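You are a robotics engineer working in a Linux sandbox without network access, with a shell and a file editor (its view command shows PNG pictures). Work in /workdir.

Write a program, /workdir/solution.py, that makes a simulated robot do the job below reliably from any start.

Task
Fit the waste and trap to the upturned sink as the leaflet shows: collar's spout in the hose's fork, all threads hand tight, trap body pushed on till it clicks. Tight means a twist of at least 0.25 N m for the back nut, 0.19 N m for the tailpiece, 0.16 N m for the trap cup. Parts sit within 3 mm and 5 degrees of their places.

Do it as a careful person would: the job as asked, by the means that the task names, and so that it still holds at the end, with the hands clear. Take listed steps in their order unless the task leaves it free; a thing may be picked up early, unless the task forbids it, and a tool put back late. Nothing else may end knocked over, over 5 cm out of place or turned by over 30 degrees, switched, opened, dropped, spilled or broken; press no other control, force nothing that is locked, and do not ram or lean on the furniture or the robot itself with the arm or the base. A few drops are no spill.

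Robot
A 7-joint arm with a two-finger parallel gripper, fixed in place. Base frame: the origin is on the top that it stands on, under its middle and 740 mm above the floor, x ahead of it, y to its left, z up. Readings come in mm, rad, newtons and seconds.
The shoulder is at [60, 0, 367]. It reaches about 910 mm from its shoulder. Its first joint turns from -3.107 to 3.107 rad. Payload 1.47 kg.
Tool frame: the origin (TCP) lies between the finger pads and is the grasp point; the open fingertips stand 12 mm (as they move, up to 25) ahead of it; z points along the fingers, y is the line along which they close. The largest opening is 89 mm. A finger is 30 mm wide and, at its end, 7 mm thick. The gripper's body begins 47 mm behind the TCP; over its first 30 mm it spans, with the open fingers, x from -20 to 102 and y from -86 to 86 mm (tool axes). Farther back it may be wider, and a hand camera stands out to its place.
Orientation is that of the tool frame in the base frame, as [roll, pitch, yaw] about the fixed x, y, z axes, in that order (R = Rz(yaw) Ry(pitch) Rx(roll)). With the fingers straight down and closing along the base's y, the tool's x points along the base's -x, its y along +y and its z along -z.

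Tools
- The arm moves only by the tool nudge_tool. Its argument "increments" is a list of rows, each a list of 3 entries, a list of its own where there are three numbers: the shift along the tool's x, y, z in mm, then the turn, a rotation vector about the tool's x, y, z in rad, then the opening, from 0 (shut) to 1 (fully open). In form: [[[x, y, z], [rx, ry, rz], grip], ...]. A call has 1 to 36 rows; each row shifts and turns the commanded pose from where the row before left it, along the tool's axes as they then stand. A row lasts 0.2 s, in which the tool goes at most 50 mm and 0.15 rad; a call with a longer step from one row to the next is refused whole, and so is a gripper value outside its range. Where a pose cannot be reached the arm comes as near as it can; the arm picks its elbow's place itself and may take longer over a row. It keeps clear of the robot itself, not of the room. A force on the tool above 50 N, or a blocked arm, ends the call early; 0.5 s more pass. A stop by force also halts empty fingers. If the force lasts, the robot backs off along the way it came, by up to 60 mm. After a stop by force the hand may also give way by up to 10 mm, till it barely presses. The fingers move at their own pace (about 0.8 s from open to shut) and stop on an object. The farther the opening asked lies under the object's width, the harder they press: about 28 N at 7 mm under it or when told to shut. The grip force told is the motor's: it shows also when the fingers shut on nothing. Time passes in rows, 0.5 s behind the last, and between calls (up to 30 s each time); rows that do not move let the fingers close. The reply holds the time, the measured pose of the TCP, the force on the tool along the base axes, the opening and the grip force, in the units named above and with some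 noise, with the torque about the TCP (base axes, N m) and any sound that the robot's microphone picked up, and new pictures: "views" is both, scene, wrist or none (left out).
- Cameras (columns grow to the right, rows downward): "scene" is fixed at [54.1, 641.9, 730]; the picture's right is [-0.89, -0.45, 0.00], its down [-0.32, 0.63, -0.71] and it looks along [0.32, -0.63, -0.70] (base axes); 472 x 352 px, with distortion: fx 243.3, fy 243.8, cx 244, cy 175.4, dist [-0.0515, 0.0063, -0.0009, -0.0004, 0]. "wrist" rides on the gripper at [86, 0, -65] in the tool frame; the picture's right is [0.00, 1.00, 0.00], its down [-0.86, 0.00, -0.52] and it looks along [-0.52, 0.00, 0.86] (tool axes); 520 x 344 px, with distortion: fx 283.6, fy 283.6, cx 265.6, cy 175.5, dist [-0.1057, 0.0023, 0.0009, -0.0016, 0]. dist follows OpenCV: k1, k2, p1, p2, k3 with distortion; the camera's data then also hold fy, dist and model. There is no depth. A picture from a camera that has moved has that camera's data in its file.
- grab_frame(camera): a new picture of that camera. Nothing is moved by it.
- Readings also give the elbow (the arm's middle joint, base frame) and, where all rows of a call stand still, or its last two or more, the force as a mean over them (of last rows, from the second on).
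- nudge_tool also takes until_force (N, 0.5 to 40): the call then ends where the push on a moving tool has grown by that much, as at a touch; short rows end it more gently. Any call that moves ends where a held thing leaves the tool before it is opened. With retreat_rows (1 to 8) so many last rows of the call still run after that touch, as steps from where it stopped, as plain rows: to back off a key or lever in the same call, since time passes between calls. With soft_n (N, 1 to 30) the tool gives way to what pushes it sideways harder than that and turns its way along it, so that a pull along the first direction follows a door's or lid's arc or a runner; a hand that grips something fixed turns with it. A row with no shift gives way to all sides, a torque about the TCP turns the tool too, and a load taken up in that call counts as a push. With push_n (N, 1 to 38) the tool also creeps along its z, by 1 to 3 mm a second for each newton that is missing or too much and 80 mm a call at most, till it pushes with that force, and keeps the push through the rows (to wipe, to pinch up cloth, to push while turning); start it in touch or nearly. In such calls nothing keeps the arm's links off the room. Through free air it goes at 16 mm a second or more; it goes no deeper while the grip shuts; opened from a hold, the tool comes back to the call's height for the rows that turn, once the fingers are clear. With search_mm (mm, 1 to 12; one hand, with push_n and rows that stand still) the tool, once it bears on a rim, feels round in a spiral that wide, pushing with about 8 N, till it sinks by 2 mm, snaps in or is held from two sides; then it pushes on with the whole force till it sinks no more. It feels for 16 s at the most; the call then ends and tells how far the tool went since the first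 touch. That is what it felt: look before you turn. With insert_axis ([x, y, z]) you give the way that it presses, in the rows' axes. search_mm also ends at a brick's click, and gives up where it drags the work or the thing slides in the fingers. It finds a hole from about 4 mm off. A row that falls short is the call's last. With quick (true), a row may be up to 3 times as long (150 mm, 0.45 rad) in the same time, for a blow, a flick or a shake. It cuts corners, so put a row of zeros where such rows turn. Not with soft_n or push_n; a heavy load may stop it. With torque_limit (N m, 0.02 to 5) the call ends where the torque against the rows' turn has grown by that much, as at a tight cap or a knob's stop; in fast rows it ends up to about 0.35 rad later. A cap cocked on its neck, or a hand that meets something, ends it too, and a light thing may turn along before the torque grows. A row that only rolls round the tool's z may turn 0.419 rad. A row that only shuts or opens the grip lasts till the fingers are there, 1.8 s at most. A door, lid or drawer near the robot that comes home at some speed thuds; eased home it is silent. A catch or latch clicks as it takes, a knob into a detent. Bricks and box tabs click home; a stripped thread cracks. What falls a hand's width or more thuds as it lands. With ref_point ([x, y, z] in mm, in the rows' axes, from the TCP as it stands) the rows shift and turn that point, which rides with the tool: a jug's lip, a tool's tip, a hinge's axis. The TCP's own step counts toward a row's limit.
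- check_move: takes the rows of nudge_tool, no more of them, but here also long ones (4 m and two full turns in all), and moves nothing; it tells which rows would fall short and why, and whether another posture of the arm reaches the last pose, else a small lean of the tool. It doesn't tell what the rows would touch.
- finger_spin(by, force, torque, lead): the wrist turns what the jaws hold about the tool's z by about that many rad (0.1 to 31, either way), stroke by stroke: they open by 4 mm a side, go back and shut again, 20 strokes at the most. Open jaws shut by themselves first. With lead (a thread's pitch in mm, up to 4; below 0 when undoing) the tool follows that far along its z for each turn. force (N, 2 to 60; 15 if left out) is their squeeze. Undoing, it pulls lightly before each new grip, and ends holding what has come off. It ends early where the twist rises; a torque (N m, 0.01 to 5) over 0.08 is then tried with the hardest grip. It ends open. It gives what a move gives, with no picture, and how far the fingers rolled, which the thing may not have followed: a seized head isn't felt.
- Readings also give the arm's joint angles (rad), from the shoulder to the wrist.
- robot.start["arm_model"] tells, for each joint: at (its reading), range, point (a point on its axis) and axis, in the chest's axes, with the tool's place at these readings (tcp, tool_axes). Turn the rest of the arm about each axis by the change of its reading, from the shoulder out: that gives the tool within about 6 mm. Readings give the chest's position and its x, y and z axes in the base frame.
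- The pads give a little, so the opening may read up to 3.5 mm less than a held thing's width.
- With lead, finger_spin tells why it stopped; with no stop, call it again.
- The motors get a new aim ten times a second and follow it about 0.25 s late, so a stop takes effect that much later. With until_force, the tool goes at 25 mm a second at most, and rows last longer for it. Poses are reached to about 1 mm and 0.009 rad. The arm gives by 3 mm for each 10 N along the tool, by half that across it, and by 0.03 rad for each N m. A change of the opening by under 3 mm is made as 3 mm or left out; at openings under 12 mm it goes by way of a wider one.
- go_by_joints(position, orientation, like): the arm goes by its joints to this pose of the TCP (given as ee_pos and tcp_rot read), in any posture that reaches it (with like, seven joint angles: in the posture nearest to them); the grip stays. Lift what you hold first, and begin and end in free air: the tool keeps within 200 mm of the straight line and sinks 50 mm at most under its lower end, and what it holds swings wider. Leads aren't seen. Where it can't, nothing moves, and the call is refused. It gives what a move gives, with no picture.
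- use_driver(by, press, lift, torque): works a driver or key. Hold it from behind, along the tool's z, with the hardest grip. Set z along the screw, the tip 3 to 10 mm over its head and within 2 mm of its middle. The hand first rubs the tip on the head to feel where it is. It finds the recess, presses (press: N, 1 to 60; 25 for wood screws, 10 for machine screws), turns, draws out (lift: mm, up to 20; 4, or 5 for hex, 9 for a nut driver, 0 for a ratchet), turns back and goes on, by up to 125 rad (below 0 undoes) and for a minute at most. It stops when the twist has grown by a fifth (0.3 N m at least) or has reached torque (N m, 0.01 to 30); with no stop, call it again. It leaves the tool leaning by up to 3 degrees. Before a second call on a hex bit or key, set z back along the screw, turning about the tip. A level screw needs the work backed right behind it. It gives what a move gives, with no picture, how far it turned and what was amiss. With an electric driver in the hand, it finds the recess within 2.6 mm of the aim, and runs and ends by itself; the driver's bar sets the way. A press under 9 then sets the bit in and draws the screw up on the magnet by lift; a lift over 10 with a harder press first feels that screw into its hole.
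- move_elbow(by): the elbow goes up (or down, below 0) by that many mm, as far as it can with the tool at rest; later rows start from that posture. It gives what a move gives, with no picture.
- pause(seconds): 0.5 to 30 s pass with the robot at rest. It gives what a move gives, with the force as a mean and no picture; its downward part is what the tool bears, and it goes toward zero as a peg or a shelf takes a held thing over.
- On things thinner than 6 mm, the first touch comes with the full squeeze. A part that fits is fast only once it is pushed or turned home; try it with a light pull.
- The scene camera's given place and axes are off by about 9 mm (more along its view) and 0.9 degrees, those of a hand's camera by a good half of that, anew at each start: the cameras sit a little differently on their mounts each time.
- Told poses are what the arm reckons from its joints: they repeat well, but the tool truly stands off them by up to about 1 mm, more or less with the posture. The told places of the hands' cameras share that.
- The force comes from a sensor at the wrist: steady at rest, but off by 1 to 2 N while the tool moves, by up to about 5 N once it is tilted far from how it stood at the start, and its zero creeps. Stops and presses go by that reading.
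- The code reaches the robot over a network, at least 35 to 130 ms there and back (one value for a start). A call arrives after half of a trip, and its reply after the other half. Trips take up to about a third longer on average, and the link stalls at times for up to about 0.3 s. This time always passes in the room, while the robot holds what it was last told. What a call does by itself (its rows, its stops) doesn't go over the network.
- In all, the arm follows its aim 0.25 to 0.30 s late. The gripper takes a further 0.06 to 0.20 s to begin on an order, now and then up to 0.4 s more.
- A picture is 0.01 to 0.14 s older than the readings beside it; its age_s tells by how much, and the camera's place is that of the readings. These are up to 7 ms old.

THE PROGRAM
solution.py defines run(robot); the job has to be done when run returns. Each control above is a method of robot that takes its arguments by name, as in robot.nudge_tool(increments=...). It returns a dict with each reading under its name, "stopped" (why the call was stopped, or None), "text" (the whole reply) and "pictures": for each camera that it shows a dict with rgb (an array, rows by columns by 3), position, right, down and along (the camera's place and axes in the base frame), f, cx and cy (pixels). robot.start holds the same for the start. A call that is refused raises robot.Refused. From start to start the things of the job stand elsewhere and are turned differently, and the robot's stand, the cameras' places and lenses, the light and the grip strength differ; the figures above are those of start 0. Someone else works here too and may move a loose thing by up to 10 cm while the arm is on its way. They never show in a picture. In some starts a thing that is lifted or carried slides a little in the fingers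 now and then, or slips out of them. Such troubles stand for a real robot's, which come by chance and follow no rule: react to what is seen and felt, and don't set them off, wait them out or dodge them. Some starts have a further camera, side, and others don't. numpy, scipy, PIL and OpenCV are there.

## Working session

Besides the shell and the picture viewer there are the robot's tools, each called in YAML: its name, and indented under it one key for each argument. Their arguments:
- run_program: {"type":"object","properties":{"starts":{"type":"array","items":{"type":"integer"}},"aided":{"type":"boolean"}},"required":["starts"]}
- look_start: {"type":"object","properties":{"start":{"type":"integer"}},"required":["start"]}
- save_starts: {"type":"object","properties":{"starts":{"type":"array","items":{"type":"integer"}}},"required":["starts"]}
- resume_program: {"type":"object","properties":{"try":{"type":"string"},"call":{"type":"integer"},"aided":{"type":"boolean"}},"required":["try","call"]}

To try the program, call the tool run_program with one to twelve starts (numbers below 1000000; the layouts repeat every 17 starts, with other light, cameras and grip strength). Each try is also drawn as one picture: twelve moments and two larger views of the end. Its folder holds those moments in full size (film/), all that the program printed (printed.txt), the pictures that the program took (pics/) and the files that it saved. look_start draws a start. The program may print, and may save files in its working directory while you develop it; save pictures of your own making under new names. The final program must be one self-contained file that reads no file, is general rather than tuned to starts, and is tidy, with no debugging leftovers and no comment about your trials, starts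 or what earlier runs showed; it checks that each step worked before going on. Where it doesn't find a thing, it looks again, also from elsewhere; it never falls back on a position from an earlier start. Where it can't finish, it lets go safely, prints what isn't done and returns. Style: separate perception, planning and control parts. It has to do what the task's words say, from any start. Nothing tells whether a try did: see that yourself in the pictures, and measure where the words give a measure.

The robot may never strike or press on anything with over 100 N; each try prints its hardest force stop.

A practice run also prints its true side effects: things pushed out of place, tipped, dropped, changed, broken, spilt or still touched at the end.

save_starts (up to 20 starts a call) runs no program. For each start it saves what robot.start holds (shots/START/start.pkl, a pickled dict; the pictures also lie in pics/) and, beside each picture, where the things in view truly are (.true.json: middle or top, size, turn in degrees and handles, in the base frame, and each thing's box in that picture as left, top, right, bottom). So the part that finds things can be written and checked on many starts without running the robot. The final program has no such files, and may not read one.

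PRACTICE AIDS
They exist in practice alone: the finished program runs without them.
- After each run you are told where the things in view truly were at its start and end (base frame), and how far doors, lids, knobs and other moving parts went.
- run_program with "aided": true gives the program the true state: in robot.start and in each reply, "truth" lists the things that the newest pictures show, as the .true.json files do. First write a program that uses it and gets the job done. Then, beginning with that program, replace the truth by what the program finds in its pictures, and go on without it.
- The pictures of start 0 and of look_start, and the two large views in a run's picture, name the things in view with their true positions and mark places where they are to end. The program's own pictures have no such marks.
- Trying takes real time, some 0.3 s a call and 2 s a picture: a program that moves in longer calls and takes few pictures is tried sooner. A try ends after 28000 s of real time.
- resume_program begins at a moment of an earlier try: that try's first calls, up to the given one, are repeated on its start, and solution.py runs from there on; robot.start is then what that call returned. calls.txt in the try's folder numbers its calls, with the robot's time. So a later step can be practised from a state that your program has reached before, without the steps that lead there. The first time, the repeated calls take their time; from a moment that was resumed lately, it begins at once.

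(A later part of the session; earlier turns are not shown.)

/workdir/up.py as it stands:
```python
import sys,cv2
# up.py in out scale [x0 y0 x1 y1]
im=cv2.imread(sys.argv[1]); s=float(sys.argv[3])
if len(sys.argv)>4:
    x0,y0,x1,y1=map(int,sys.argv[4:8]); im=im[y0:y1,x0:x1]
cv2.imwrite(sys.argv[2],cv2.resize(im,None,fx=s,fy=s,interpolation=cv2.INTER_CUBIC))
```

View /workdir/v/m0.png

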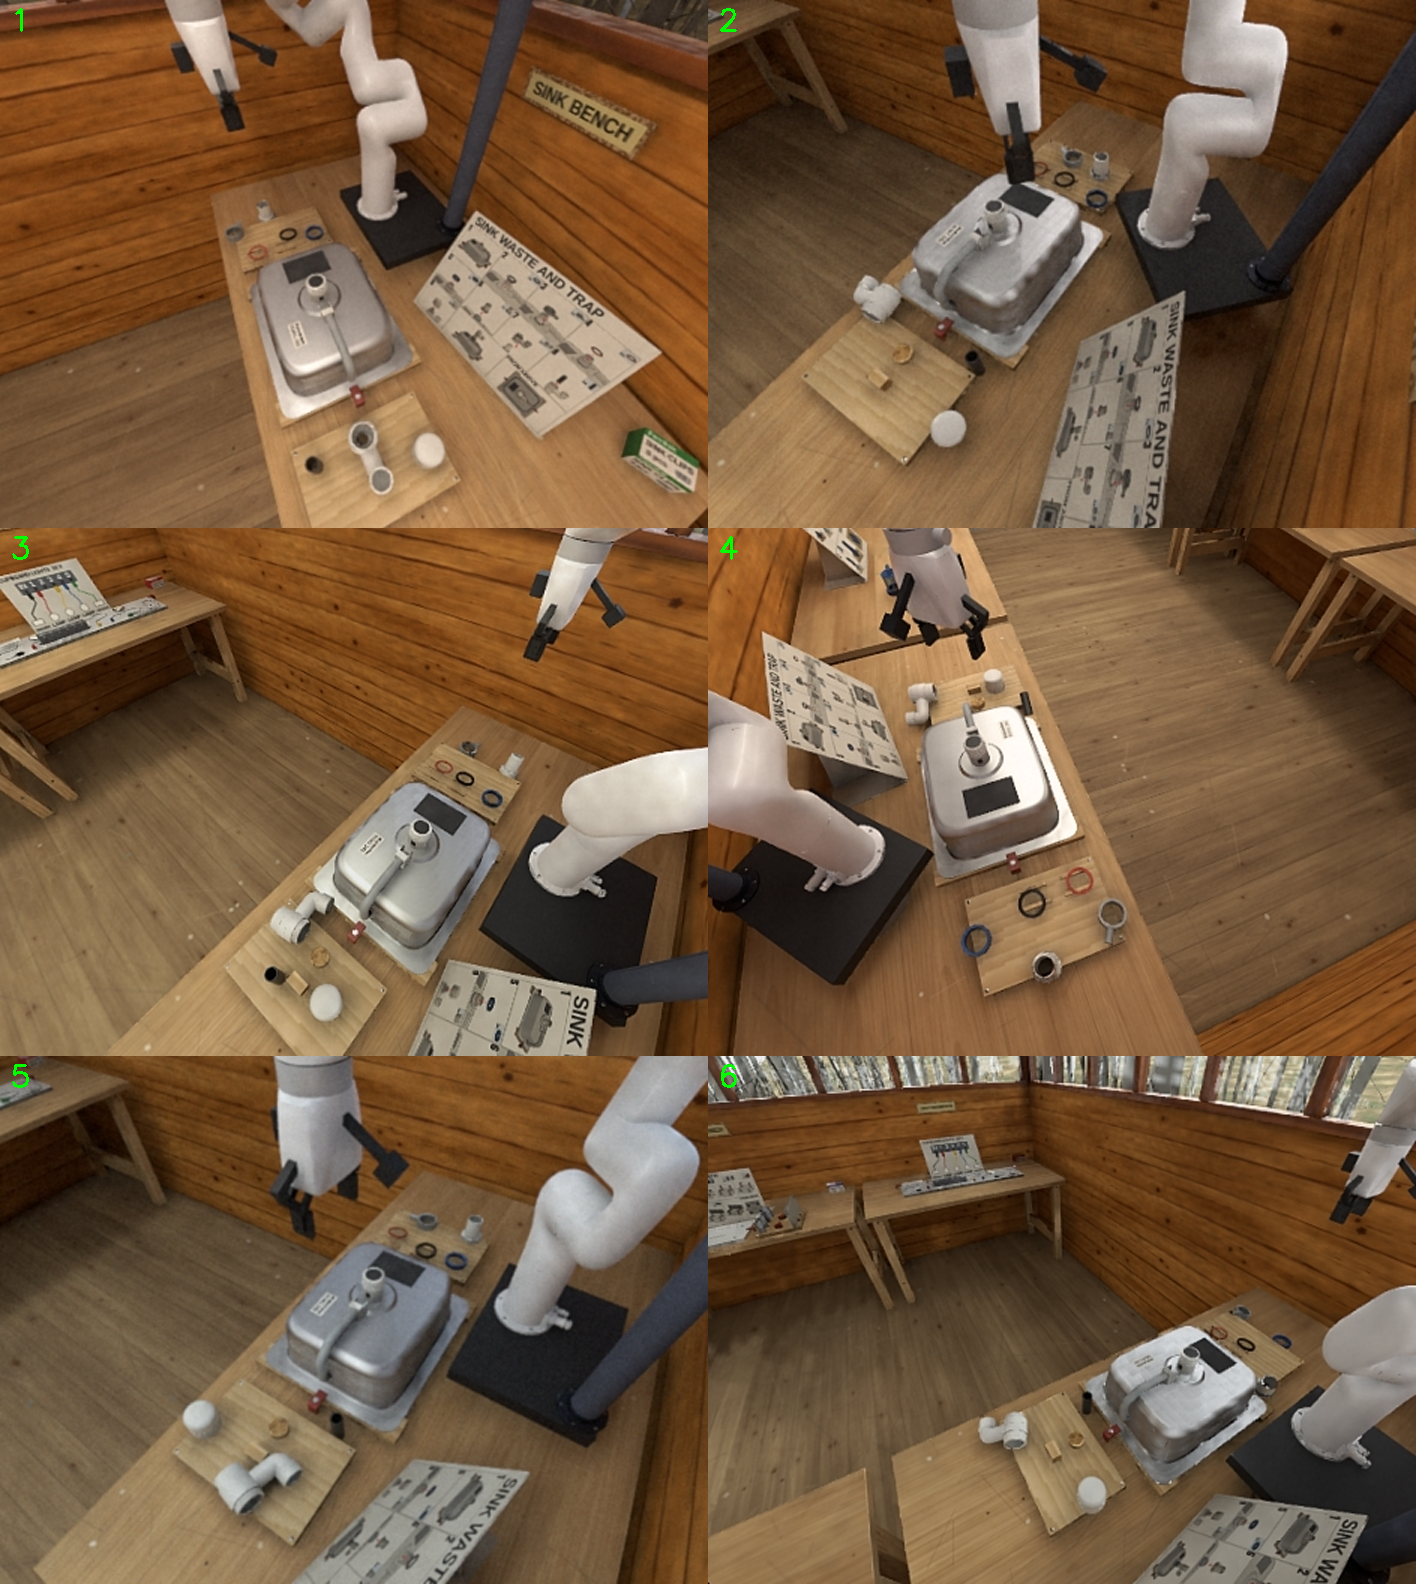

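View /workdir/v/m1.png

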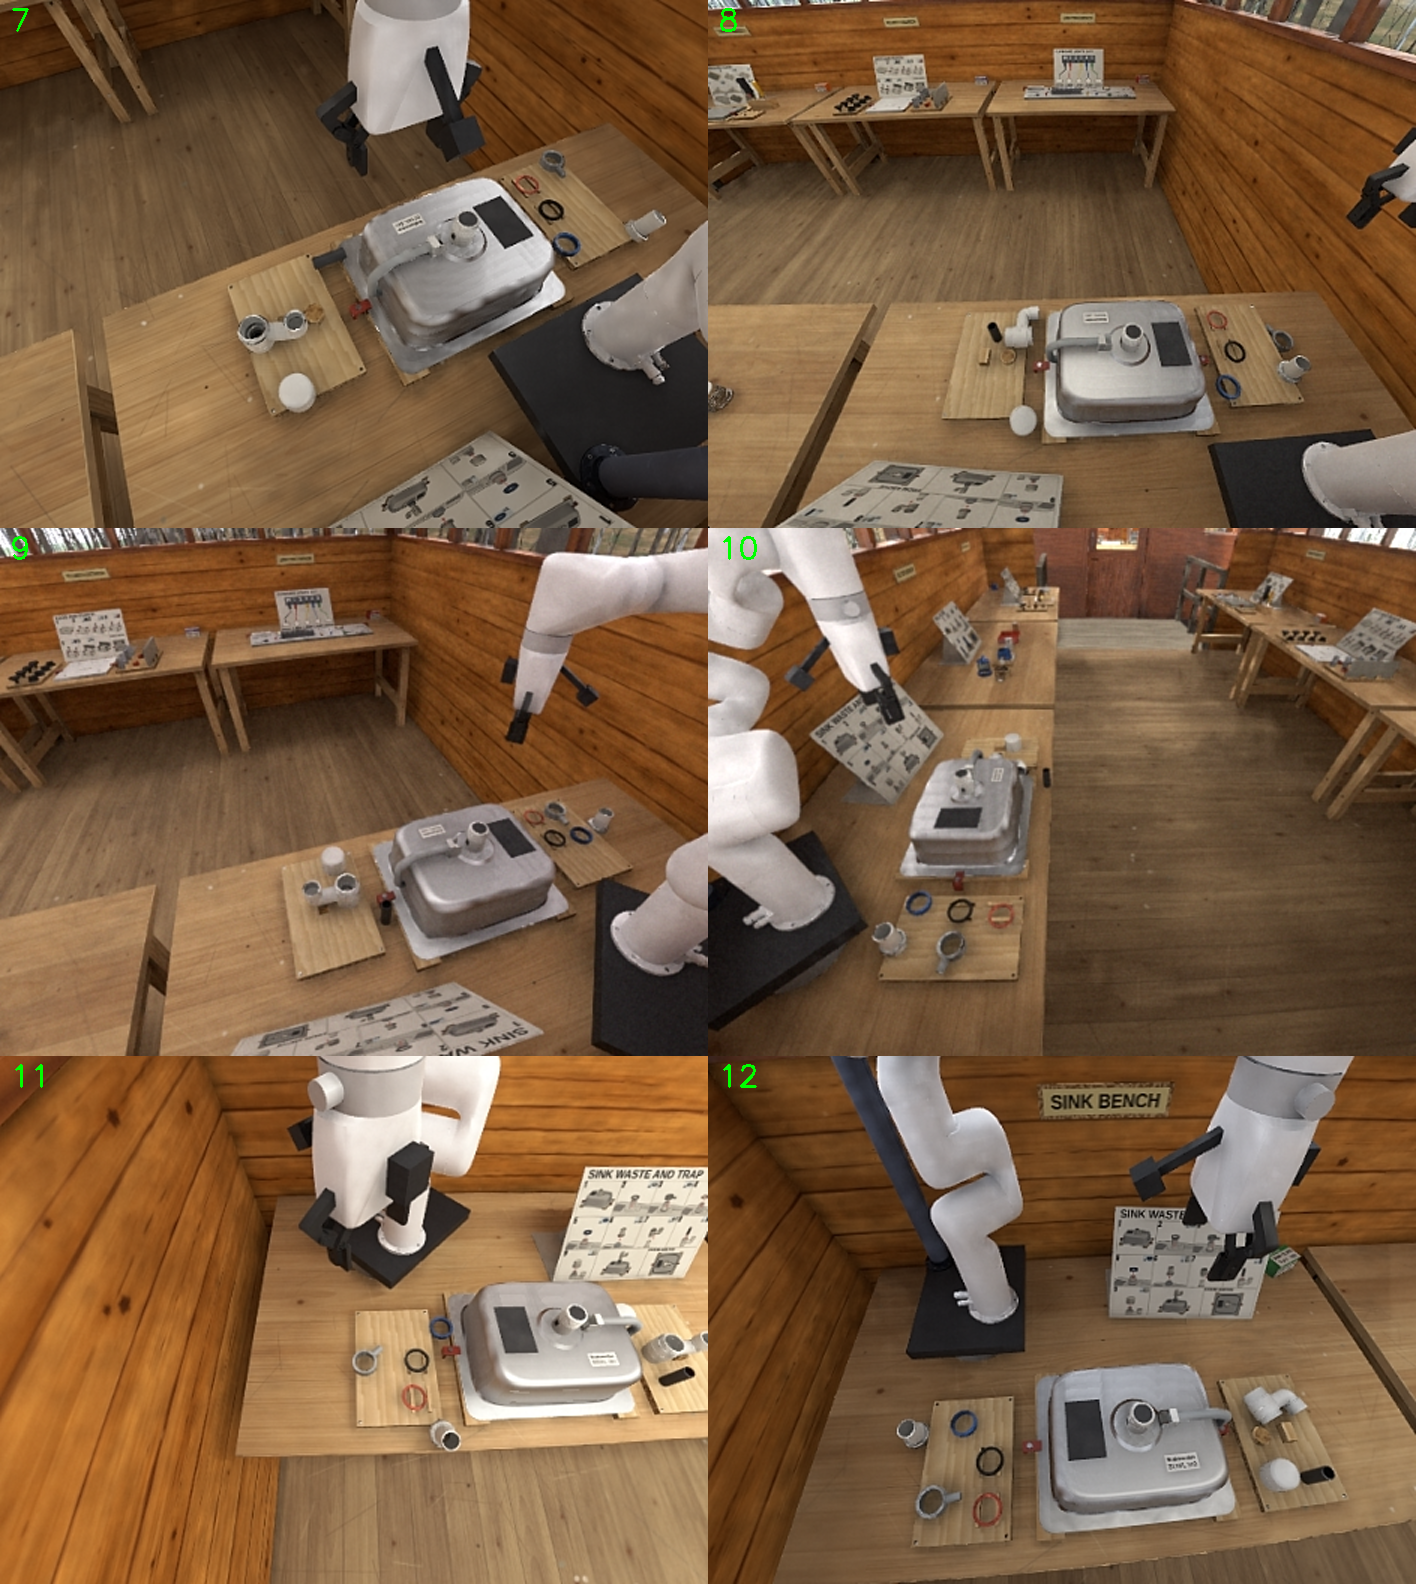

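View /workdir/v/m2.png

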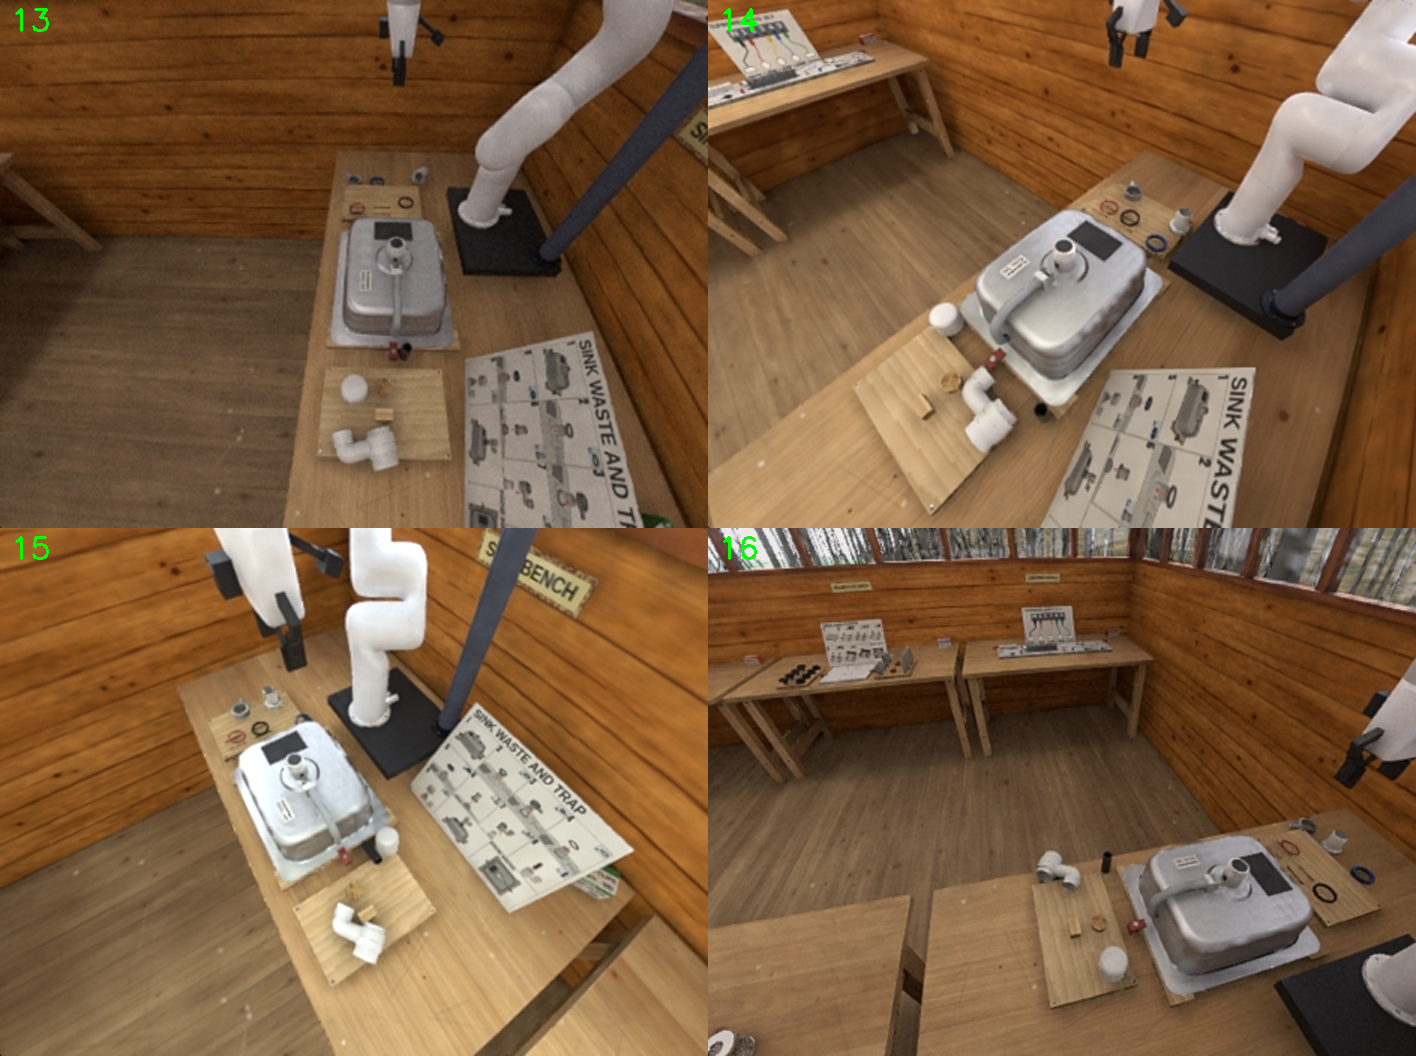

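View /workdir/runs/002_start0/pics/000_scene.png

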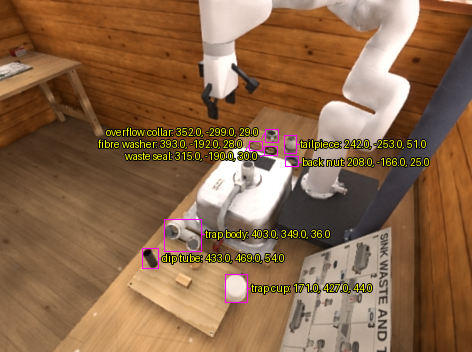

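```bash
cd /workdir; mkdir -p dev; cat > dev/base0.py <<'E'
import numpy as np, cv2, pickle
from scipy.spatial.transform import Rotation as Rot
def unit(v):
    v=np.asarray(v,float); return v/np.linalg.norm(v)
CAM_T=np.array([86,0,-65.]); 
CAM_R=np.array([[0,1,0],[-0.8566,0,-0.516],[-0.516,0,0.8566]]).T
def look_pose(target,along,down_hint,dist):
    a=unit(along); d=np.asarray(down_hint,float); d=unit(d-a*(d@a)); r=np.cross(d,a)
    Rc=np.c_[r,d,a]; R=Rc@CAM_R.T
    R=Rot.from_matrix(R).as_matrix()
    return np.asarray(target)-a*dist-R@CAM_T,R
class Arm:
    def __init__(s,robot):
        s.r=robot; s.last=robot.start; s.g=1.0; s.n=0
    @property
    def p(s): return np.array(s.last['ee_pos'],float)
    @property
    def R(s): return Rot.from_euler('xyz',s.last['tcp_rot']).as_matrix()
    def rows(s,p0,R0,p,R,step=45,turn=0.14):
        w=Rot.from_matrix(R0.T@R).as_rotvec()
        n=int(max(1,np.ceil(np.linalg.norm(p-p0)/step),np.ceil(np.linalg.norm(w)/turn)))
        out=[]
        for i in range(n):
            Ri=R0@Rot.from_rotvec(w*i/n).as_matrix()
            out.append([(Ri.T@(p-p0)/n).tolist(),(w/n).tolist(),s.g])
        return out
    def move(s,p,R=None,views='none',**k):
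        R=s.R if R is None else R
        rows=s.rows(s.p,s.R,np.asarray(p,float),R)
        while rows:
            s.last=s.r.nudge_tool(increments=rows[:36],views=views if len(rows)<=36 else 'none',**k); rows=rows[36:]
        print('move',np.round(p,1),'err',np.round(s.p-p,1),np.round(Rot.from_matrix(R.T@s.R).as_rotvec(),3),s.last['stopped'],s.last['joint angles'])
        return s.last
    def goj(s,p,R,**k):
        s.last=s.r.go_by_joints(position=list(map(float,p)),orientation=Rot.from_matrix(R).as_euler('xyz').tolist(),**k)
        print('goj',np.round(p,1),'err',np.round(s.p-p,1),s.last['stopped'],s.last['joint angles'])
    def snap(s,cam='wrist'):
        s.last=s.r.grab_frame(camera=cam); return s.last['pictures'][cam]
E
python3 - <<'E'
import pickle,numpy as np,cv2
for s,px in [(12,[(1115-708,1207-1056),(1108-708,1315-1056),(1253-708,1318-1056)]),(1,[(478,212),(414,301),(540,436),(660,352)])]:
    p=pickle.load(open(f'/workdir/shots/{s}/start.pkl','rb'))['pictures']['scene']
    K=np.array([[p['f'],0,p['cx']],[0,p['fy'],p['cy']],[0,0,1]])
    for u in px:
        x=cv2.undistortPoints(np.array([[u]],float)/1.5,K,p['dist'])[0,0]
        d=p['right']*x[0]+p['down']*x[1]+p['along']
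        print(s,u,[np.round(p['position']+d*(z-p['position'][2])/d[2]) for z in (0,100,200,300)])
E
```

```text
12 (407, 151) [array([471., 511.,   0.]), array([437., 373., 100.]), array([402., 235., 200.]), array([368.,  98., 300.])]
12 (400, 259) [array([365.,   9.,   0.]), array([346., -60., 100.]), array([ 326., -129.,  200.]), array([ 306., -197.,  300.])]
12 (545, 262) [array([789., -40.,   0.]), array([ 711., -102.,  100.]), array([ 633., -164.,  200.]), array([ 555., -226.,  300.])]
1 (478, 212) [array([-301.,   83.,    0.]), array([-206.,  160.,  100.]), array([-110.,  237.,  200.]), array([-14., 314., 300.])]
1 (414, 301) [array([ 96., 308.,   0.]), array([137., 354., 100.]), array([178., 400., 200.]), array([220., 446., 300.])]
1 (540, 436) [array([ 14., 723.,   0.]), array([ 66., 712., 100.]), array([119., 701., 200.]), array([171., 690., 300.])]
1 (660, 352) [array([-420.,  718.,    0.]), array([-308.,  708.,  100.]), array([-196.,  698.,  200.]), array([-84., 687., 300.])]
```

```bash
cd /workdir; cat dev/base0.py > solution.py; cat >> solution.py <<'E'
def run(robot):
    a=Arm(robot)
    al=unit([0,1,-1]); dn=[0,1,1]
    p,R=look_pose([560,60,170],al,dn,400)
    a.move(p,R,views='both')
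    print(a.last['text'])
    for dx in (-100,0,100):
      for dv in (-70,70):
        t=np.array([560+dx,60,170])+unit(dn)*dv
        p,R=look_pose(t,al,dn,240)
        a.move(p,R,views='wrist')
E
```

```text
(no output)
```

run_program:
  starts: [12]
  aided: true

```text
start 12: the program ran to its end; ended at 13 s after 7 calls; force stops 0; side effects: none; picture: runs/003_start12/film.png
truly, at the start (base frame, mm): waste seal middle [60.0, -365.0, 30.0], turned 0.0 degrees; overflow collar middle [-37.0, -433.0, 29.0], turned 8.0 degrees; fibre washer middle [60.0, -455.0, 28.0], turned 0.0 degrees; dip tube middle [729.0, -459.0, 54.0], turned 61.0 degrees; back nut middle [-5.0, -280.0, 25.0], turned -43.0 degrees; tailpiece middle [-115.0, -295.0, 33.0], turned -31.0 degrees; trap body middle [714.0, -298.0, 43.0], turned 19.0 degrees; trap cup middle [658.0, -449.0, 44.0], turned -103.0 degrees
truly, at the end (base frame, mm): waste seal middle [60.0, -365.0, 30.0], turned 0.0 degrees; overflow collar middle [-37.0, -433.0, 29.0], turned 8.0 degrees; fibre washer middle [60.0, -455.0, 28.0], turned 0.0 degrees; dip tube middle [729.0, -459.0, 54.0], turned 61.0 degrees; back nut middle [-5.0, -280.0, 25.0], turned -43.0 degrees; tailpiece middle [-115.0, -295.0, 33.0], turned -31.0 degrees; trap body middle [714.0, -298.0, 43.0], turned 19.0 degrees; trap cup middle [658.0, -449.0, 44.0], turned -103.0 degrees; leaflet middle [587.0, 77.0, 133.0], turned -5.0 degrees
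move [ 560.  -123.7  410.5] err [0.  0.5 0.4] [ 0.003  0.002 -0.004] None [-0.656, 0.192, 0.349, 1.581, 0.166, 1.452, 1.234]
clock: 3.0
ee_pos: [560.0, -123.2, 410.9]
tcp_rot: [-3.138, 0.241, -1.567]
ft_force: [0.0, 0.2, -0.3]
torque: [-0.02, -0.01, -0.01]
width: 88.8
gripper_force: 0.0
joint angles: [-0.656, 0.192, 0.349, 1.581, 0.166, 1.452, 1.234]
elbow: [154.0, -48.9, 645.1]
joints allow a turn about the tool's z of: [1.745, -4.363]
chest position: [0.1, -0.1, 366.9]
chest axes: [[1.0, 0.0, 0.0], [0.0, 1.0, 0.0], [0.0, 0.0, 1.0]]
move [460.  -60.1 247.8] err [-0.4 -0.6  0.7] [0.002 0.    0.   ] None [-0.618, -0.068, 0.353, 2.353, 0.321, 0.942, 1.103]
move [460.   38.9 346.8] err [-0.6  0.9 -0.3] [-0.001  0.     0.001] None [-0.565, -0.271, 0.489, 2.239, 0.396, 1.197, 1.321]
move [560.  -60.1 247.8] err [0.2 0.4 0.3] [-0.001 -0.002  0.001] None [-0.611, 0.258, 0.428, 1.986, 0.162, 0.976, 1.285]
move [560.   38.9 346.8] err [ 0.3 -0.3 -0.4] [-0.001  0.     0.003] None [-0.501, 0.108, 0.496, 1.887, 0.208, 1.171, 1.484]
move [660.  -60.1 247.8] err [ 0.1  0.1 -0.6] [-0.006 -0.001  0.   ] None [-0.51, 0.595, 0.428, 1.517, 0.007, 1.114, 1.424]
move [660.   38.9 346.8] err [-1.   0.2  0.7] [0.002 0.002 0.   ] None [-0.374, 0.476, 0.466, 1.419, 0.035, 1.279, 1.606]
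```

```bash
cd /workdir; ls runs/003_start12 runs/003_start12/*/; cat runs/003_start12/calls.txt; python3 - <<'E'
import cv2,glob,numpy as np
fs=sorted(glob.glob('runs/003_start12/pics/*wrist.png'))
print(fs)
ims=[cv2.resize(cv2.imread(f)[::-1,::-1],None,fx=2,fy=2,interpolation=cv2.INTER_CUBIC) for f in fs]
cv2.imwrite('v/a.png',cv2.resize(ims[-7],None,fx=1.5,fy=1.5))
cv2.imwrite('v/b.png',np.vstack([np.hstack([ims[-5],ims[-1]]),np.hstack([ims[-6],ims[-2]])]))
E
```

```text
runs/003_start12:
calls.txt
film
film.png
pics
printed.txt
solution.py

runs/003_start12/film/:
00_0s.png
01_0s.png
02_3s.png
03_3s.png
04_3s.png
05_3s.png
06_8s.png
07_8s.png
08_8s.png
09_8s.png
10_13s.png
11_13s.png

runs/003_start12/pics/:
000_scene.json
000_scene.png
000_wrist.json
000_wrist.png
001_scene.json
001_scene.png
001_wrist.json
001_wrist.png
002_wrist.json
002_wrist.png
003_wrist.json
003_wrist.png
004_wrist.json
004_wrist.png
006_wrist.json
006_wrist.png
007_wrist.json
007_wrist.png
008_wrist.json
008_wrist.png
1 3.0 s nudge_tool
2 4.6 s nudge_tool
3 6.1 s nudge_tool
4 8.3 s nudge_tool
5 9.7 s nudge_tool
6 11.2 s nudge_tool
7 12.6 s nudge_tool
['runs/003_start12/pics/000_wrist.png', 'runs/003_start12/pics/001_wrist.png', 'runs/003_start12/pics/002_wrist.png', 'runs/003_start12/pics/003_wrist.png', 'runs/003_start12/pics/004_wrist.png', 'runs/003_start12/pics/006_wrist.png', 'runs/003_start12/pics/007_wrist.png', 'runs/003_start12/pics/008_wrist.png']
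```

View /workdir/v/a.png

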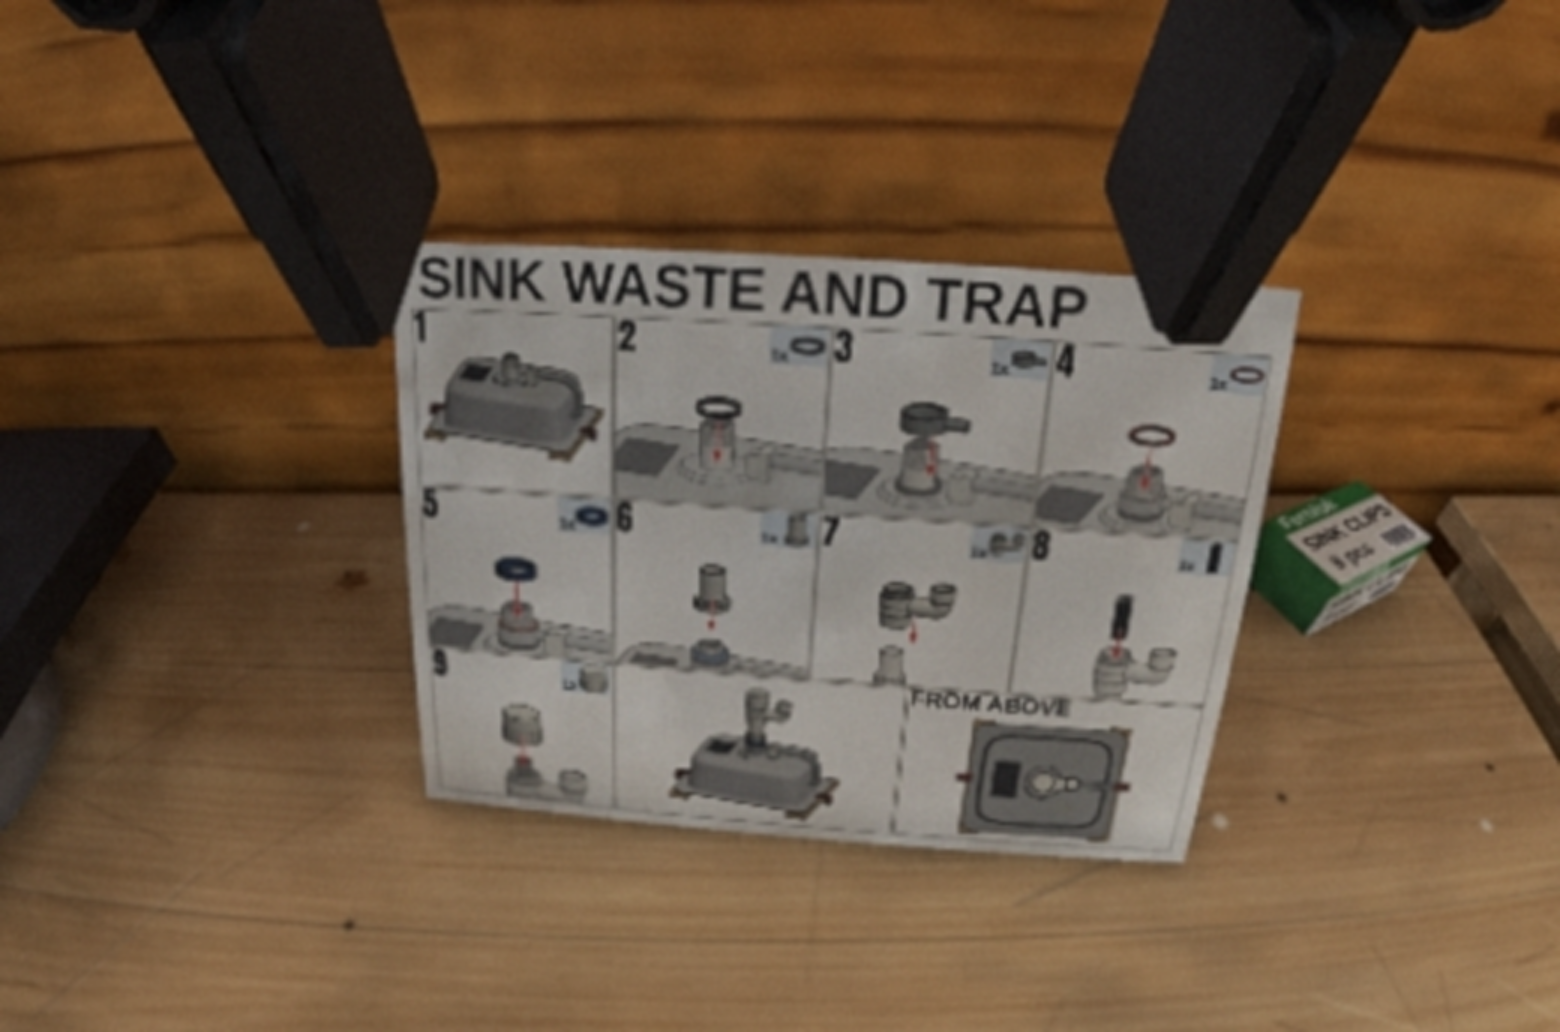

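View /workdir/v/b.png

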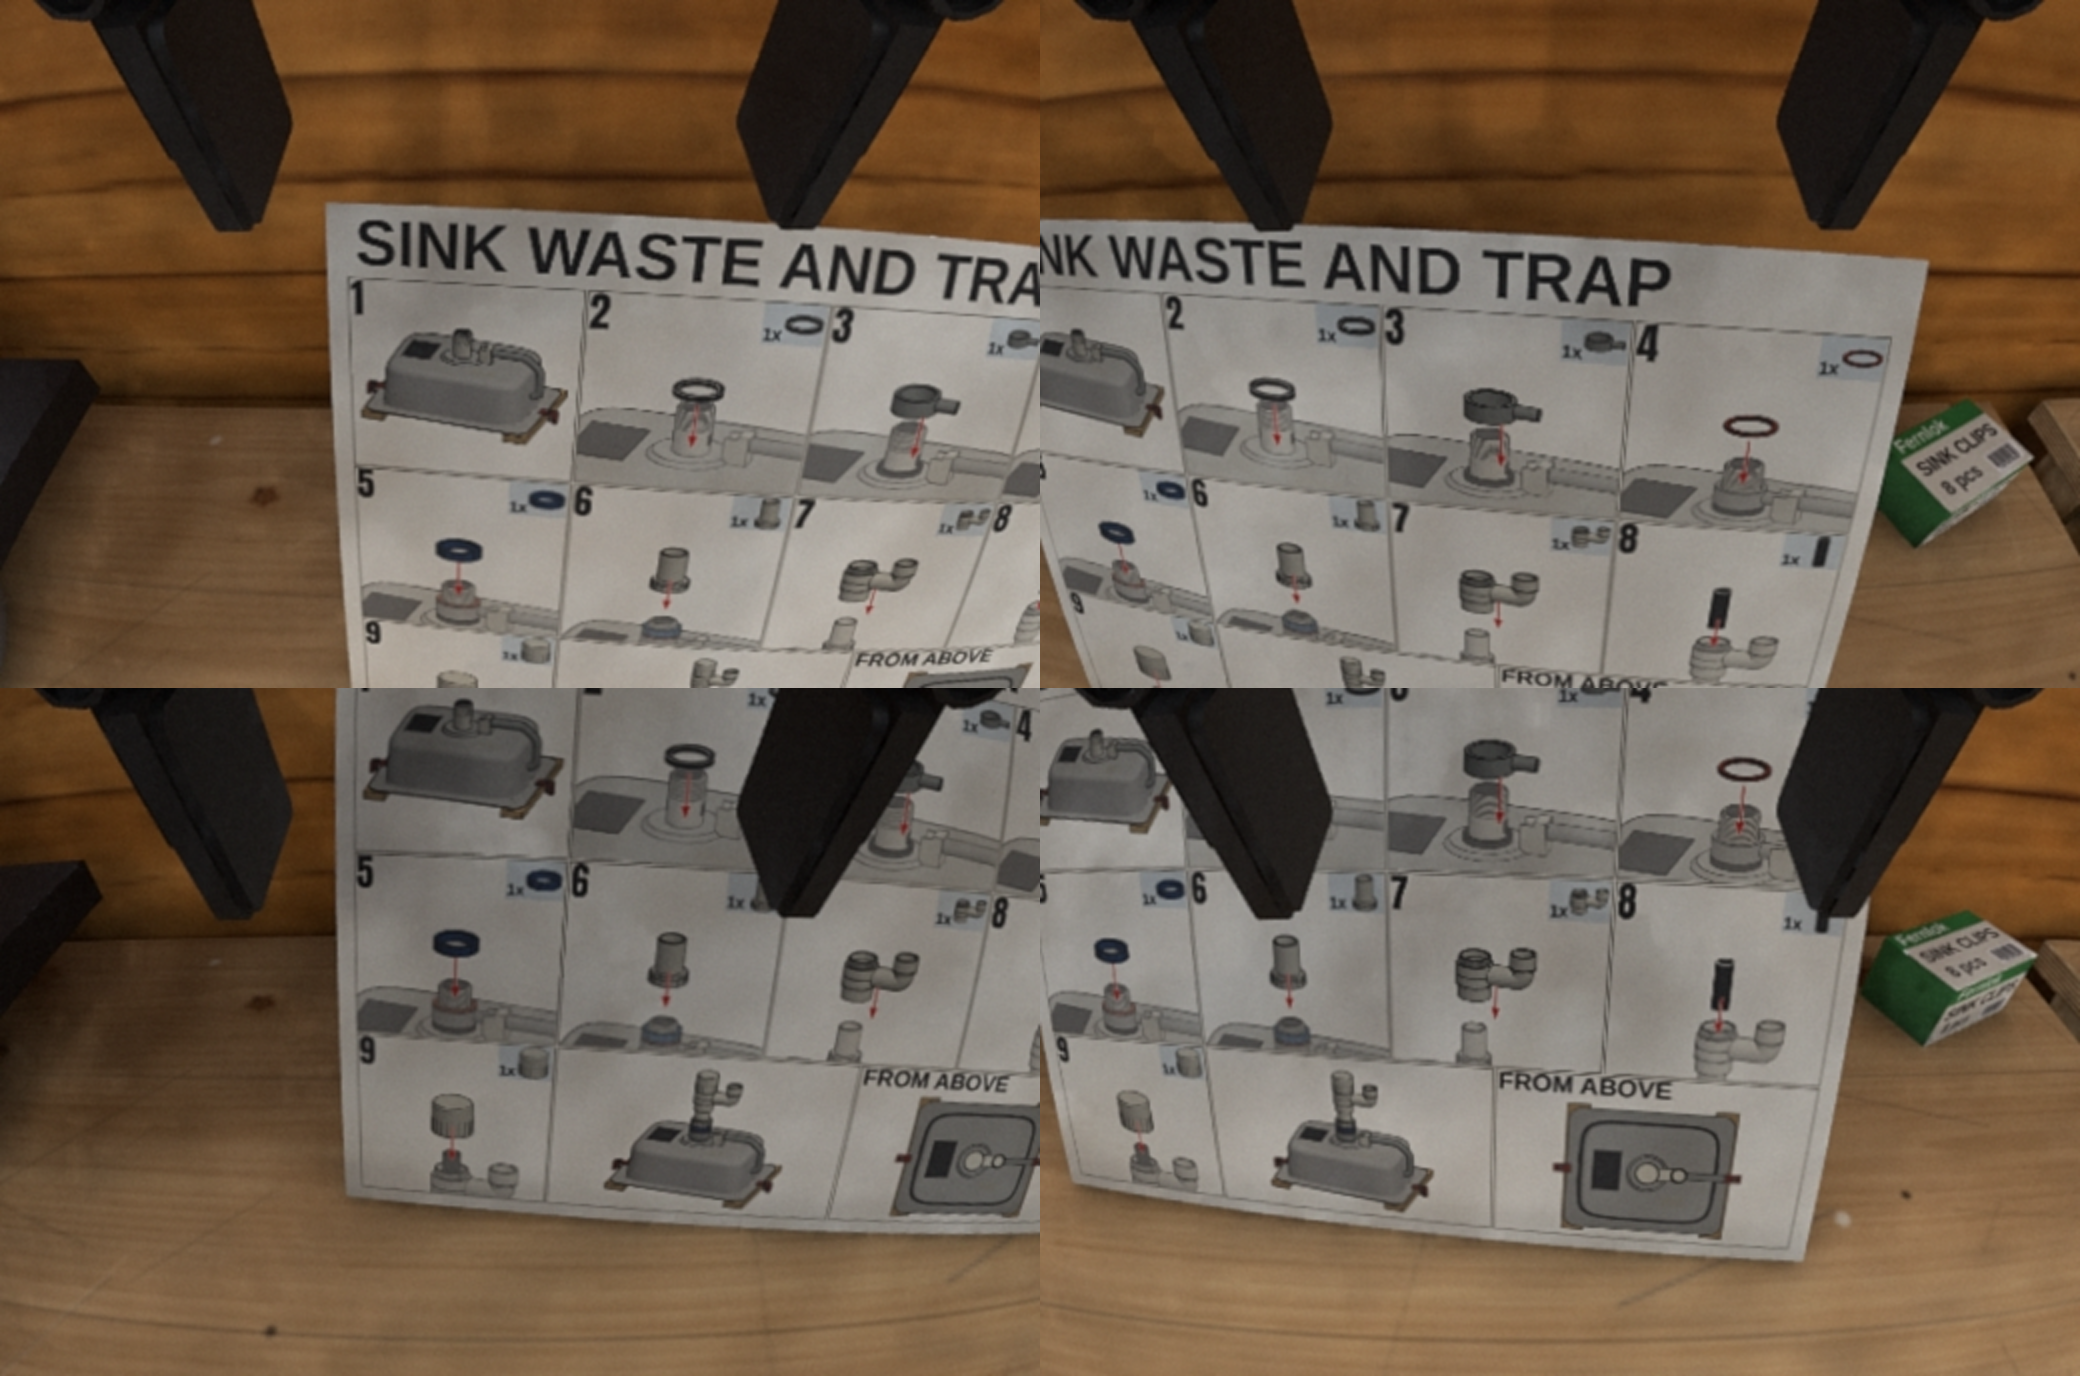

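save_starts:
  starts: [18,35,52,69,26,43,60,77,24,41,58,28,45]

```text
shots/18: start.pkl, pics/000_scene.true.json, pics/000_wrist.true.json
shots/35: start.pkl, pics/000_scene.true.json, pics/000_wrist.true.json
shots/52: start.pkl, pics/000_scene.true.json, pics/000_wrist.true.json
shots/69: start.pkl, pics/000_scene.true.json, pics/000_wrist.true.json
shots/26: start.pkl, pics/000_scene.true.json, pics/000_wrist.true.json
shots/43: start.pkl, pics/000_scene.true.json, pics/000_wrist.true.json
shots/60: start.pkl, pics/000_scene.true.json, pics/000_wrist.true.json
shots/77: start.pkl, pics/000_scene.true.json, pics/000_wrist.true.json
shots/24: start.pkl, pics/000_scene.true.json, pics/000_wrist.true.json
shots/41: start.pkl, pics/000_scene.true.json, pics/000_wrist.true.json
shots/58: start.pkl, pics/000_scene.true.json, pics/000_wrist.true.json
shots/28: start.pkl, pics/000_scene.true.json, pics/000_wrist.true.json
shots/45: start.pkl, pics/000_scene.true.json, pics/000_wrist.true.json
```

```bash
cd /workdir; python3 - <<'E'
import cv2,glob,numpy as np,pickle,os,json
for s in sorted(map(int,os.listdir('shots'))):
    d=pickle.load(open(f'shots/{s}/start.pkl','rb'))
    p=d['pictures']['wrist']; g=cv2.cvtColor(p['rgb'],cv2.COLOR_RGB2GRAY).astype(np.float32)
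    # edge width on the finger outline
    a=np.hypot(cv2.Sobel(g,5,1,0,ksize=1),cv2.Sobel(g,5,0,1,ksize=1))[240:330,40:110].max(1).mean()
    gb=cv2.GaussianBlur(g,(0,0),3)
    b=np.hypot(cv2.Sobel(gb,5,1,0,ksize=1),cv2.Sobel(gb,5,0,1,ksize=1))[240:330,40:110].max(1).mean()
    n=(g-cv2.GaussianBlur(g,(0,0),2))[290:320,100:120].std()
    t=json.load(open(f'shots/{s}/pics/000_scene.true.json'))['things']
    tb=[x for x in t if x['name']=='trap body'][0]
    print(s,s%17,list(d['pictures']),'sharp %.2f noise %.2f mean %.0f'%(a/b,n,g.mean()),p['f'],p['cx'],p['cy'],p['dist'],tb['centre'],tb['tilt'])
E
```

```text
0 0 ['scene', 'wrist'] sharp 5.38 noise 1.25 mean 115 283.6 265.6 175.5 [-0.1057  0.0023  0.0009 -0.0016  0.    ] [403.0, 349.0, 36.0] 49
1 1 ['scene', 'wrist'] sharp 3.28 noise 1.87 mean 85 283.6 265.6 175.5 [-0.1057  0.0023  0.0009 -0.0016  0.    ] [365.0, 595.0, 60.0] 0
2 2 ['scene', 'wrist'] sharp 3.49 noise 1.29 mean 97 283.6 265.6 175.5 [-0.1057  0.0023  0.0009 -0.0016  0.    ] [719.0, -4.0, 35.0] 91
3 3 ['scene', 'wrist'] sharp 3.57 noise 2.46 mean 121 283.6 265.6 175.5 [-0.1057  0.0023  0.0009 -0.0016  0.    ] [453.0, 422.0, 42.0] 84
4 4 ['scene', 'wrist'] sharp 3.15 noise 1.83 mean 123 283.6 265.6 175.5 [-0.1057  0.0023  0.0009 -0.0016  0.    ] [503.0, 213.0, 35.0] 90
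5 5 ['scene', 'wrist'] sharp 3.72 noise 1.34 mean 95 283.6 265.6 175.5 [-0.1057  0.0023  0.0009 -0.0016  0.    ] [329.0, 554.0, 43.0] 90
6 6 ['scene', 'wrist'] sharp 4.54 noise 1.44 mean 92 283.6 265.6 175.5 [-0.1057  0.0023  0.0009 -0.0016  0.    ] [470.0, 609.0, 35.0] 90
7 7 ['scene', 'wrist'] sharp 4.26 noise 2.29 mean 102 283.6 265.6 175.5 [-0.1057  0.0023  0.0009 -0.0016  0.    ] [351.0, 542.0, 60.0] 0
8 8 ['scene', 'wrist'] sharp 5.01 noise 1.90 mean 89 283.6 265.6 175.5 [-0.1057  0.0023  0.0009 -0.0016  0.    ] [448.0, 626.0, 41.0] 90
9 9 ['scene', 'wrist'] sharp 3.87 noise 3.34 mean 108 283.6 265.6 175.5 [-0.1057  0.0023  0.0009 -0.0016  0.    ] [679.0, 163.0, 60.0] 0
10 10 ['scene', 'wrist'] sharp 6.04 noise 2.10 mean 84 283.6 265.6 175.5 [-0.1057  0.0023  0.0009 -0.0016  0.    ] [707.0, 127.0, 43.0] 88
11 11 ['scene', 'wrist'] sharp 4.33 noise 2.69 mean 142 283.6 265.6 175.5 [-0.1057  0.0023  0.0009 -0.0016  0.    ] [749.0, 233.0, 60.0] 0
12 12 ['scene', 'wrist'] sharp 4.10 noise 1.05 mean 108 283.6 265.6 175.5 [-0.1057  0.0023  0.0009 -0.0016  0.    ] [714.0, -298.0, 43.0] 90
13 13 ['scene', 'wrist'] sharp 5.18 noise 2.60 mean 95 283.6 265.6 175.5 [-0.1057  0.0023  0.0009 -0.0016  0.    ] [406.0, 637.0, 43.0] 90
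14 14 ['scene', 'wrist'] sharp 3.51 noise 2.32 mean 98 283.6 265.6 175.5 [-0.1057  0.0023  0.0009 -0.0016  0.    ] [229.0, 693.0, 43.0] 90
15 15 ['scene', 'wrist'] sharp 3.49 noise 1.70 mean 103 283.6 265.6 175.5 [-0.1057  0.0023  0.0009 -0.0016  0.    ] [407.0, 491.0, 43.0] 90
16 16 ['scene', 'wrist'] sharp 4.90 noise 2.15 mean 101 283.6 265.6 175.5 [-0.1057  0.0023  0.0009 -0.0016  0.    ] [526.0, 575.0, 33.0] 85
18 1 ['scene', 'wrist'] sharp 4.46 noise 3.53 mean 92 283.6 265.6 175.5 [-0.1057  0.0023  0.0009 -0.0016  0.    ] [365.0, 595.0, 60.0] 0
24 7 ['scene', 'wrist'] sharp 4.34 noise 0.94 mean 118 283.6 265.6 175.5 [-0.1057  0.0023  0.0009 -0.0016  0.    ] [351.0, 542.0, 60.0] 0
26 9 ['scene', 'wrist'] sharp 4.30 noise 3.93 mean 80 283.6 265.6 175.5 [-0.1057  0.0023  0.0009 -0.0016  0.    ] [679.0, 163.0, 60.0] 0
28 11 ['scene', 'wrist'] sharp 3.64 noise 1.93 mean 102 283.6 265.6 175.5 [-0.1057  0.0023  0.0009 -0.0016  0.    ] [749.0, 234.0, 60.0] 0
35 1 ['scene', 'wrist'] sharp 6.67 noise 0.77 mean 99 283.6 265.6 175.5 [-0.1057  0.0023  0.0009 -0.0016  0.    ] [365.0, 595.0, 60.0] 0
41 7 ['scene', 'wrist'] sharp 7.30 noise 4.03 mean 89 283.6 265.6 175.5 [-0.1057  0.0023  0.0009 -0.0016  0.    ] [351.0, 542.0, 60.0] 0
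43 9 ['scene', 'wrist'] sharp 3.68 noise 3.67 mean 125 283.6 265.6 175.5 [-0.1057  0.0023  0.0009 -0.0016  0.    ] [679.0, 163.0, 60.0] 0
45 11 ['scene', 'wrist'] sharp 4.91 noise 1.22 mean 102 283.6 265.6 175.5 [-0.1057  0.0023  0.0009 -0.0016  0.    ] [749.0, 234.0, 60.0] 0
52 1 ['scene', 'wrist'] sharp 3.56 noise 1.69 mean 95 283.6 265.6 175.5 [-0.1057  0.0023  0.0009 -0.0016  0.    ] [365.0, 595.0, 60.0] 0
58 7 ['scene', 'wrist'] sharp 4.45 noise 1.43 mean 100 283.6 265.6 175.5 [-0.1057  0.0023  0.0009 -0.0016  0.    ] [351.0, 542.0, 60.0] 0
60 9 ['scene', 'wrist'] sharp 4.96 noise 1.39 mean 110 283.6 265.6 175.5 [-0.1057  0.0023  0.0009 -0.0016  0.    ] [679.0, 163.0, 60.0] 0
69 1 ['scene', 'wrist'] sharp 4.47 noise 2.62 mean 79 283.6 265.6 175.5 [-0.1057  0.0023  0.0009 -0.0016  0.    ] [365.0, 595.0, 60.0] 0
77 9 ['scene', 'wrist'] sharp 4.62 noise 2.33 mean 68 283.6 265.6 175.5 [-0.1057  0.0023  0.0009 -0.0016  0.    ] [679.0, 163.0, 60.0] 0
```

```bash
cd /workdir; python3 - <<'E'
import pickle,numpy as np,cv2
from scipy.spatial.transform import Rotation as Rot
np.set_printoptions(precision=3,suppress=True)
for s in (0,1,12,35):
    d=pickle.load(open(f'shots/{s}/start.pkl','rb'))
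    m=d['arm_model']; P=np.array(m['point']); A=np.array(m['axis']); q=np.array(m['at'])
    tcp=np.array(m['tcp']); Rt=np.array(m['tool_axes']).T
    # unwind to zero
    P=P.copy();A=A.copy()
    for i in range(6,-1,-1):
        R=Rot.from_rotvec(-q[i]*A[i]/np.linalg.norm(A[i])).as_matrix()
        P[i+1:]=(P[i+1:]-P[i])@R.T+P[i]; A[i+1:]=A[i+1:]@R.T; tcp=R@(tcp-P[i])+P[i]; Rt=R@Rt
    print(s,P.round(1).tolist(),A.round(2).tolist(),tcp,Rt.round(2).tolist(),m['range'])
    p=d['pictures']['wrist']; R=Rot.from_euler('xyz',d['tcp_rot']).as_matrix()
    print(R.T@(p['position']-d['ee_pos']),R.T@p['right'],R.T@p['down'],R.T@p['along'])
E
python3 up.py shots/35/pics/000_scene.png v/a.png 2
```

```text
0 [[60.0, 0.0, 0.0], [60.0, 0.0, 0.0], [60.0, 0.0, 293.0], [112.6, 0.0, 293.0], [35.1, 0.0, 635.6], [35.1, 0.0, 635.6], [-40.8, -0.0, 732.6]] [[0.0, 0.0, 1.0], [0.0, 1.0, 0.0], [0.0, -0.0, 1.0], [0.0, 1.0, 0.0], [0.0, -0.0, 1.0], [0.0, 1.0, 0.0], [0.0, -0.0, 1.0]] [-40.731  -0.022 882.429] [[-1.0, -0.0, 0.0], [0.0, -1.0, -0.0], [0.0, -0.0, 1.0]] [[-3.05433, 3.05433], [-2.02458, 2.05949], [-3.05433, 3.05433], [-0.05236, 3.15905], [-3.05433, 3.05433], [-1.65806, 3.10669], [-3.05433, 3.05433]]
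[ 86.83    0.513 -65.227] [-0.  1. -0.] [-0.856 -0.    -0.518] [-0.518 -0.     0.856]
1 [[60.0, 0.0, 0.0], [60.0, 0.0, 0.0], [60.0, 0.0, 293.0], [112.5, -0.0, 293.0], [35.0, 0.1, 635.6], [35.0, 0.1, 635.6], [-41.0, 0.0, 732.6]] [[0.0, 0.0, 1.0], [-0.0, 1.0, 0.0], [-0.0, -0.0, 1.0], [-0.0, 1.0, -0.0], [-0.0, 0.0, 1.0], [-0.0, 1.0, 0.0], [-0.0, -0.0, 1.0]] [-41.027   0.007 882.444] [[-1.0, 0.0, -0.0], [-0.0, -1.0, -0.0], [-0.0, -0.0, 1.0]] [[-3.05433, 3.05433], [-2.02458, 2.05949], [-3.05433, 3.05433], [-0.05236, 3.15905], [-3.05433, 3.05433], [-1.65806, 3.10669], [-3.05433, 3.05433]]
[ 86.299  -0.599 -65.3  ] [-0.002  1.    -0.002] [-0.856 -0.003 -0.518] [-0.517  0.001  0.856]
12 [[60.0, 0.0, 0.0], [60.0, 0.0, 0.0], [60.0, -0.1, 293.0], [112.5, 0.0, 293.0], [35.0, 0.0, 635.6], [35.0, 0.0, 635.6], [-41.0, -0.0, 732.5]] [[0.0, 0.0, 1.0], [-0.0, 1.0, 0.0], [-0.0, 0.0, 1.0], [-0.0, 1.0, 0.0], [-0.0, -0.0, 1.0], [-0.0, 1.0, -0.0], [-0.0, 0.0, 1.0]] [-41.044  -0.056 882.326] [[-1.0, -0.0, -0.0], [0.0, -1.0, 0.0], [-0.0, 0.0, 1.0]] [[-3.05433, 3.05433], [-2.02458, 2.05949], [-3.05433, 3.05433], [-0.05236, 3.15905], [-3.05433, 3.05433], [-1.65806, 3.10669], [-3.05433, 3.05433]]
[ 85.8     0.025 -65.1  ] [-0.001  1.     0.   ] [-0.856 -0.001 -0.518] [-0.518 -0.001  0.856]
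35 [[60.0, 0.0, 0.0], [60.0, 0.0, 0.0], [60.0, -0.0, 293.1], [112.5, 0.0, 293.1], [35.0, 0.0, 635.6], [35.0, 0.0, 635.6], [-41.0, 0.1, 732.7]] [[0.0, 0.0, 1.0], [0.0, 1.0, 0.0], [-0.0, 0.0, 1.0], [0.0, 1.0, 0.0], [0.0, -0.0, 1.0], [0.0, 1.0, 0.0], [0.0, -0.0, 1.0]] [-40.978   0.084 882.494] [[-1.0, -0.0, 0.0], [0.0, -1.0, -0.0], [0.0, -0.0, 1.0]] [[-3.05433, 3.05433], [-2.02458, 2.05949], [-3.05433, 3.05433], [-0.05236, 3.15905], [-3.05433, 3.05433], [-1.65806, 3.10669], [-3.05433, 3.05433]]
[ 86.7     0.403 -65.4  ] [-0.  1.  0.] [-0.856  0.    -0.517] [-0.516 -0.     0.856]
```

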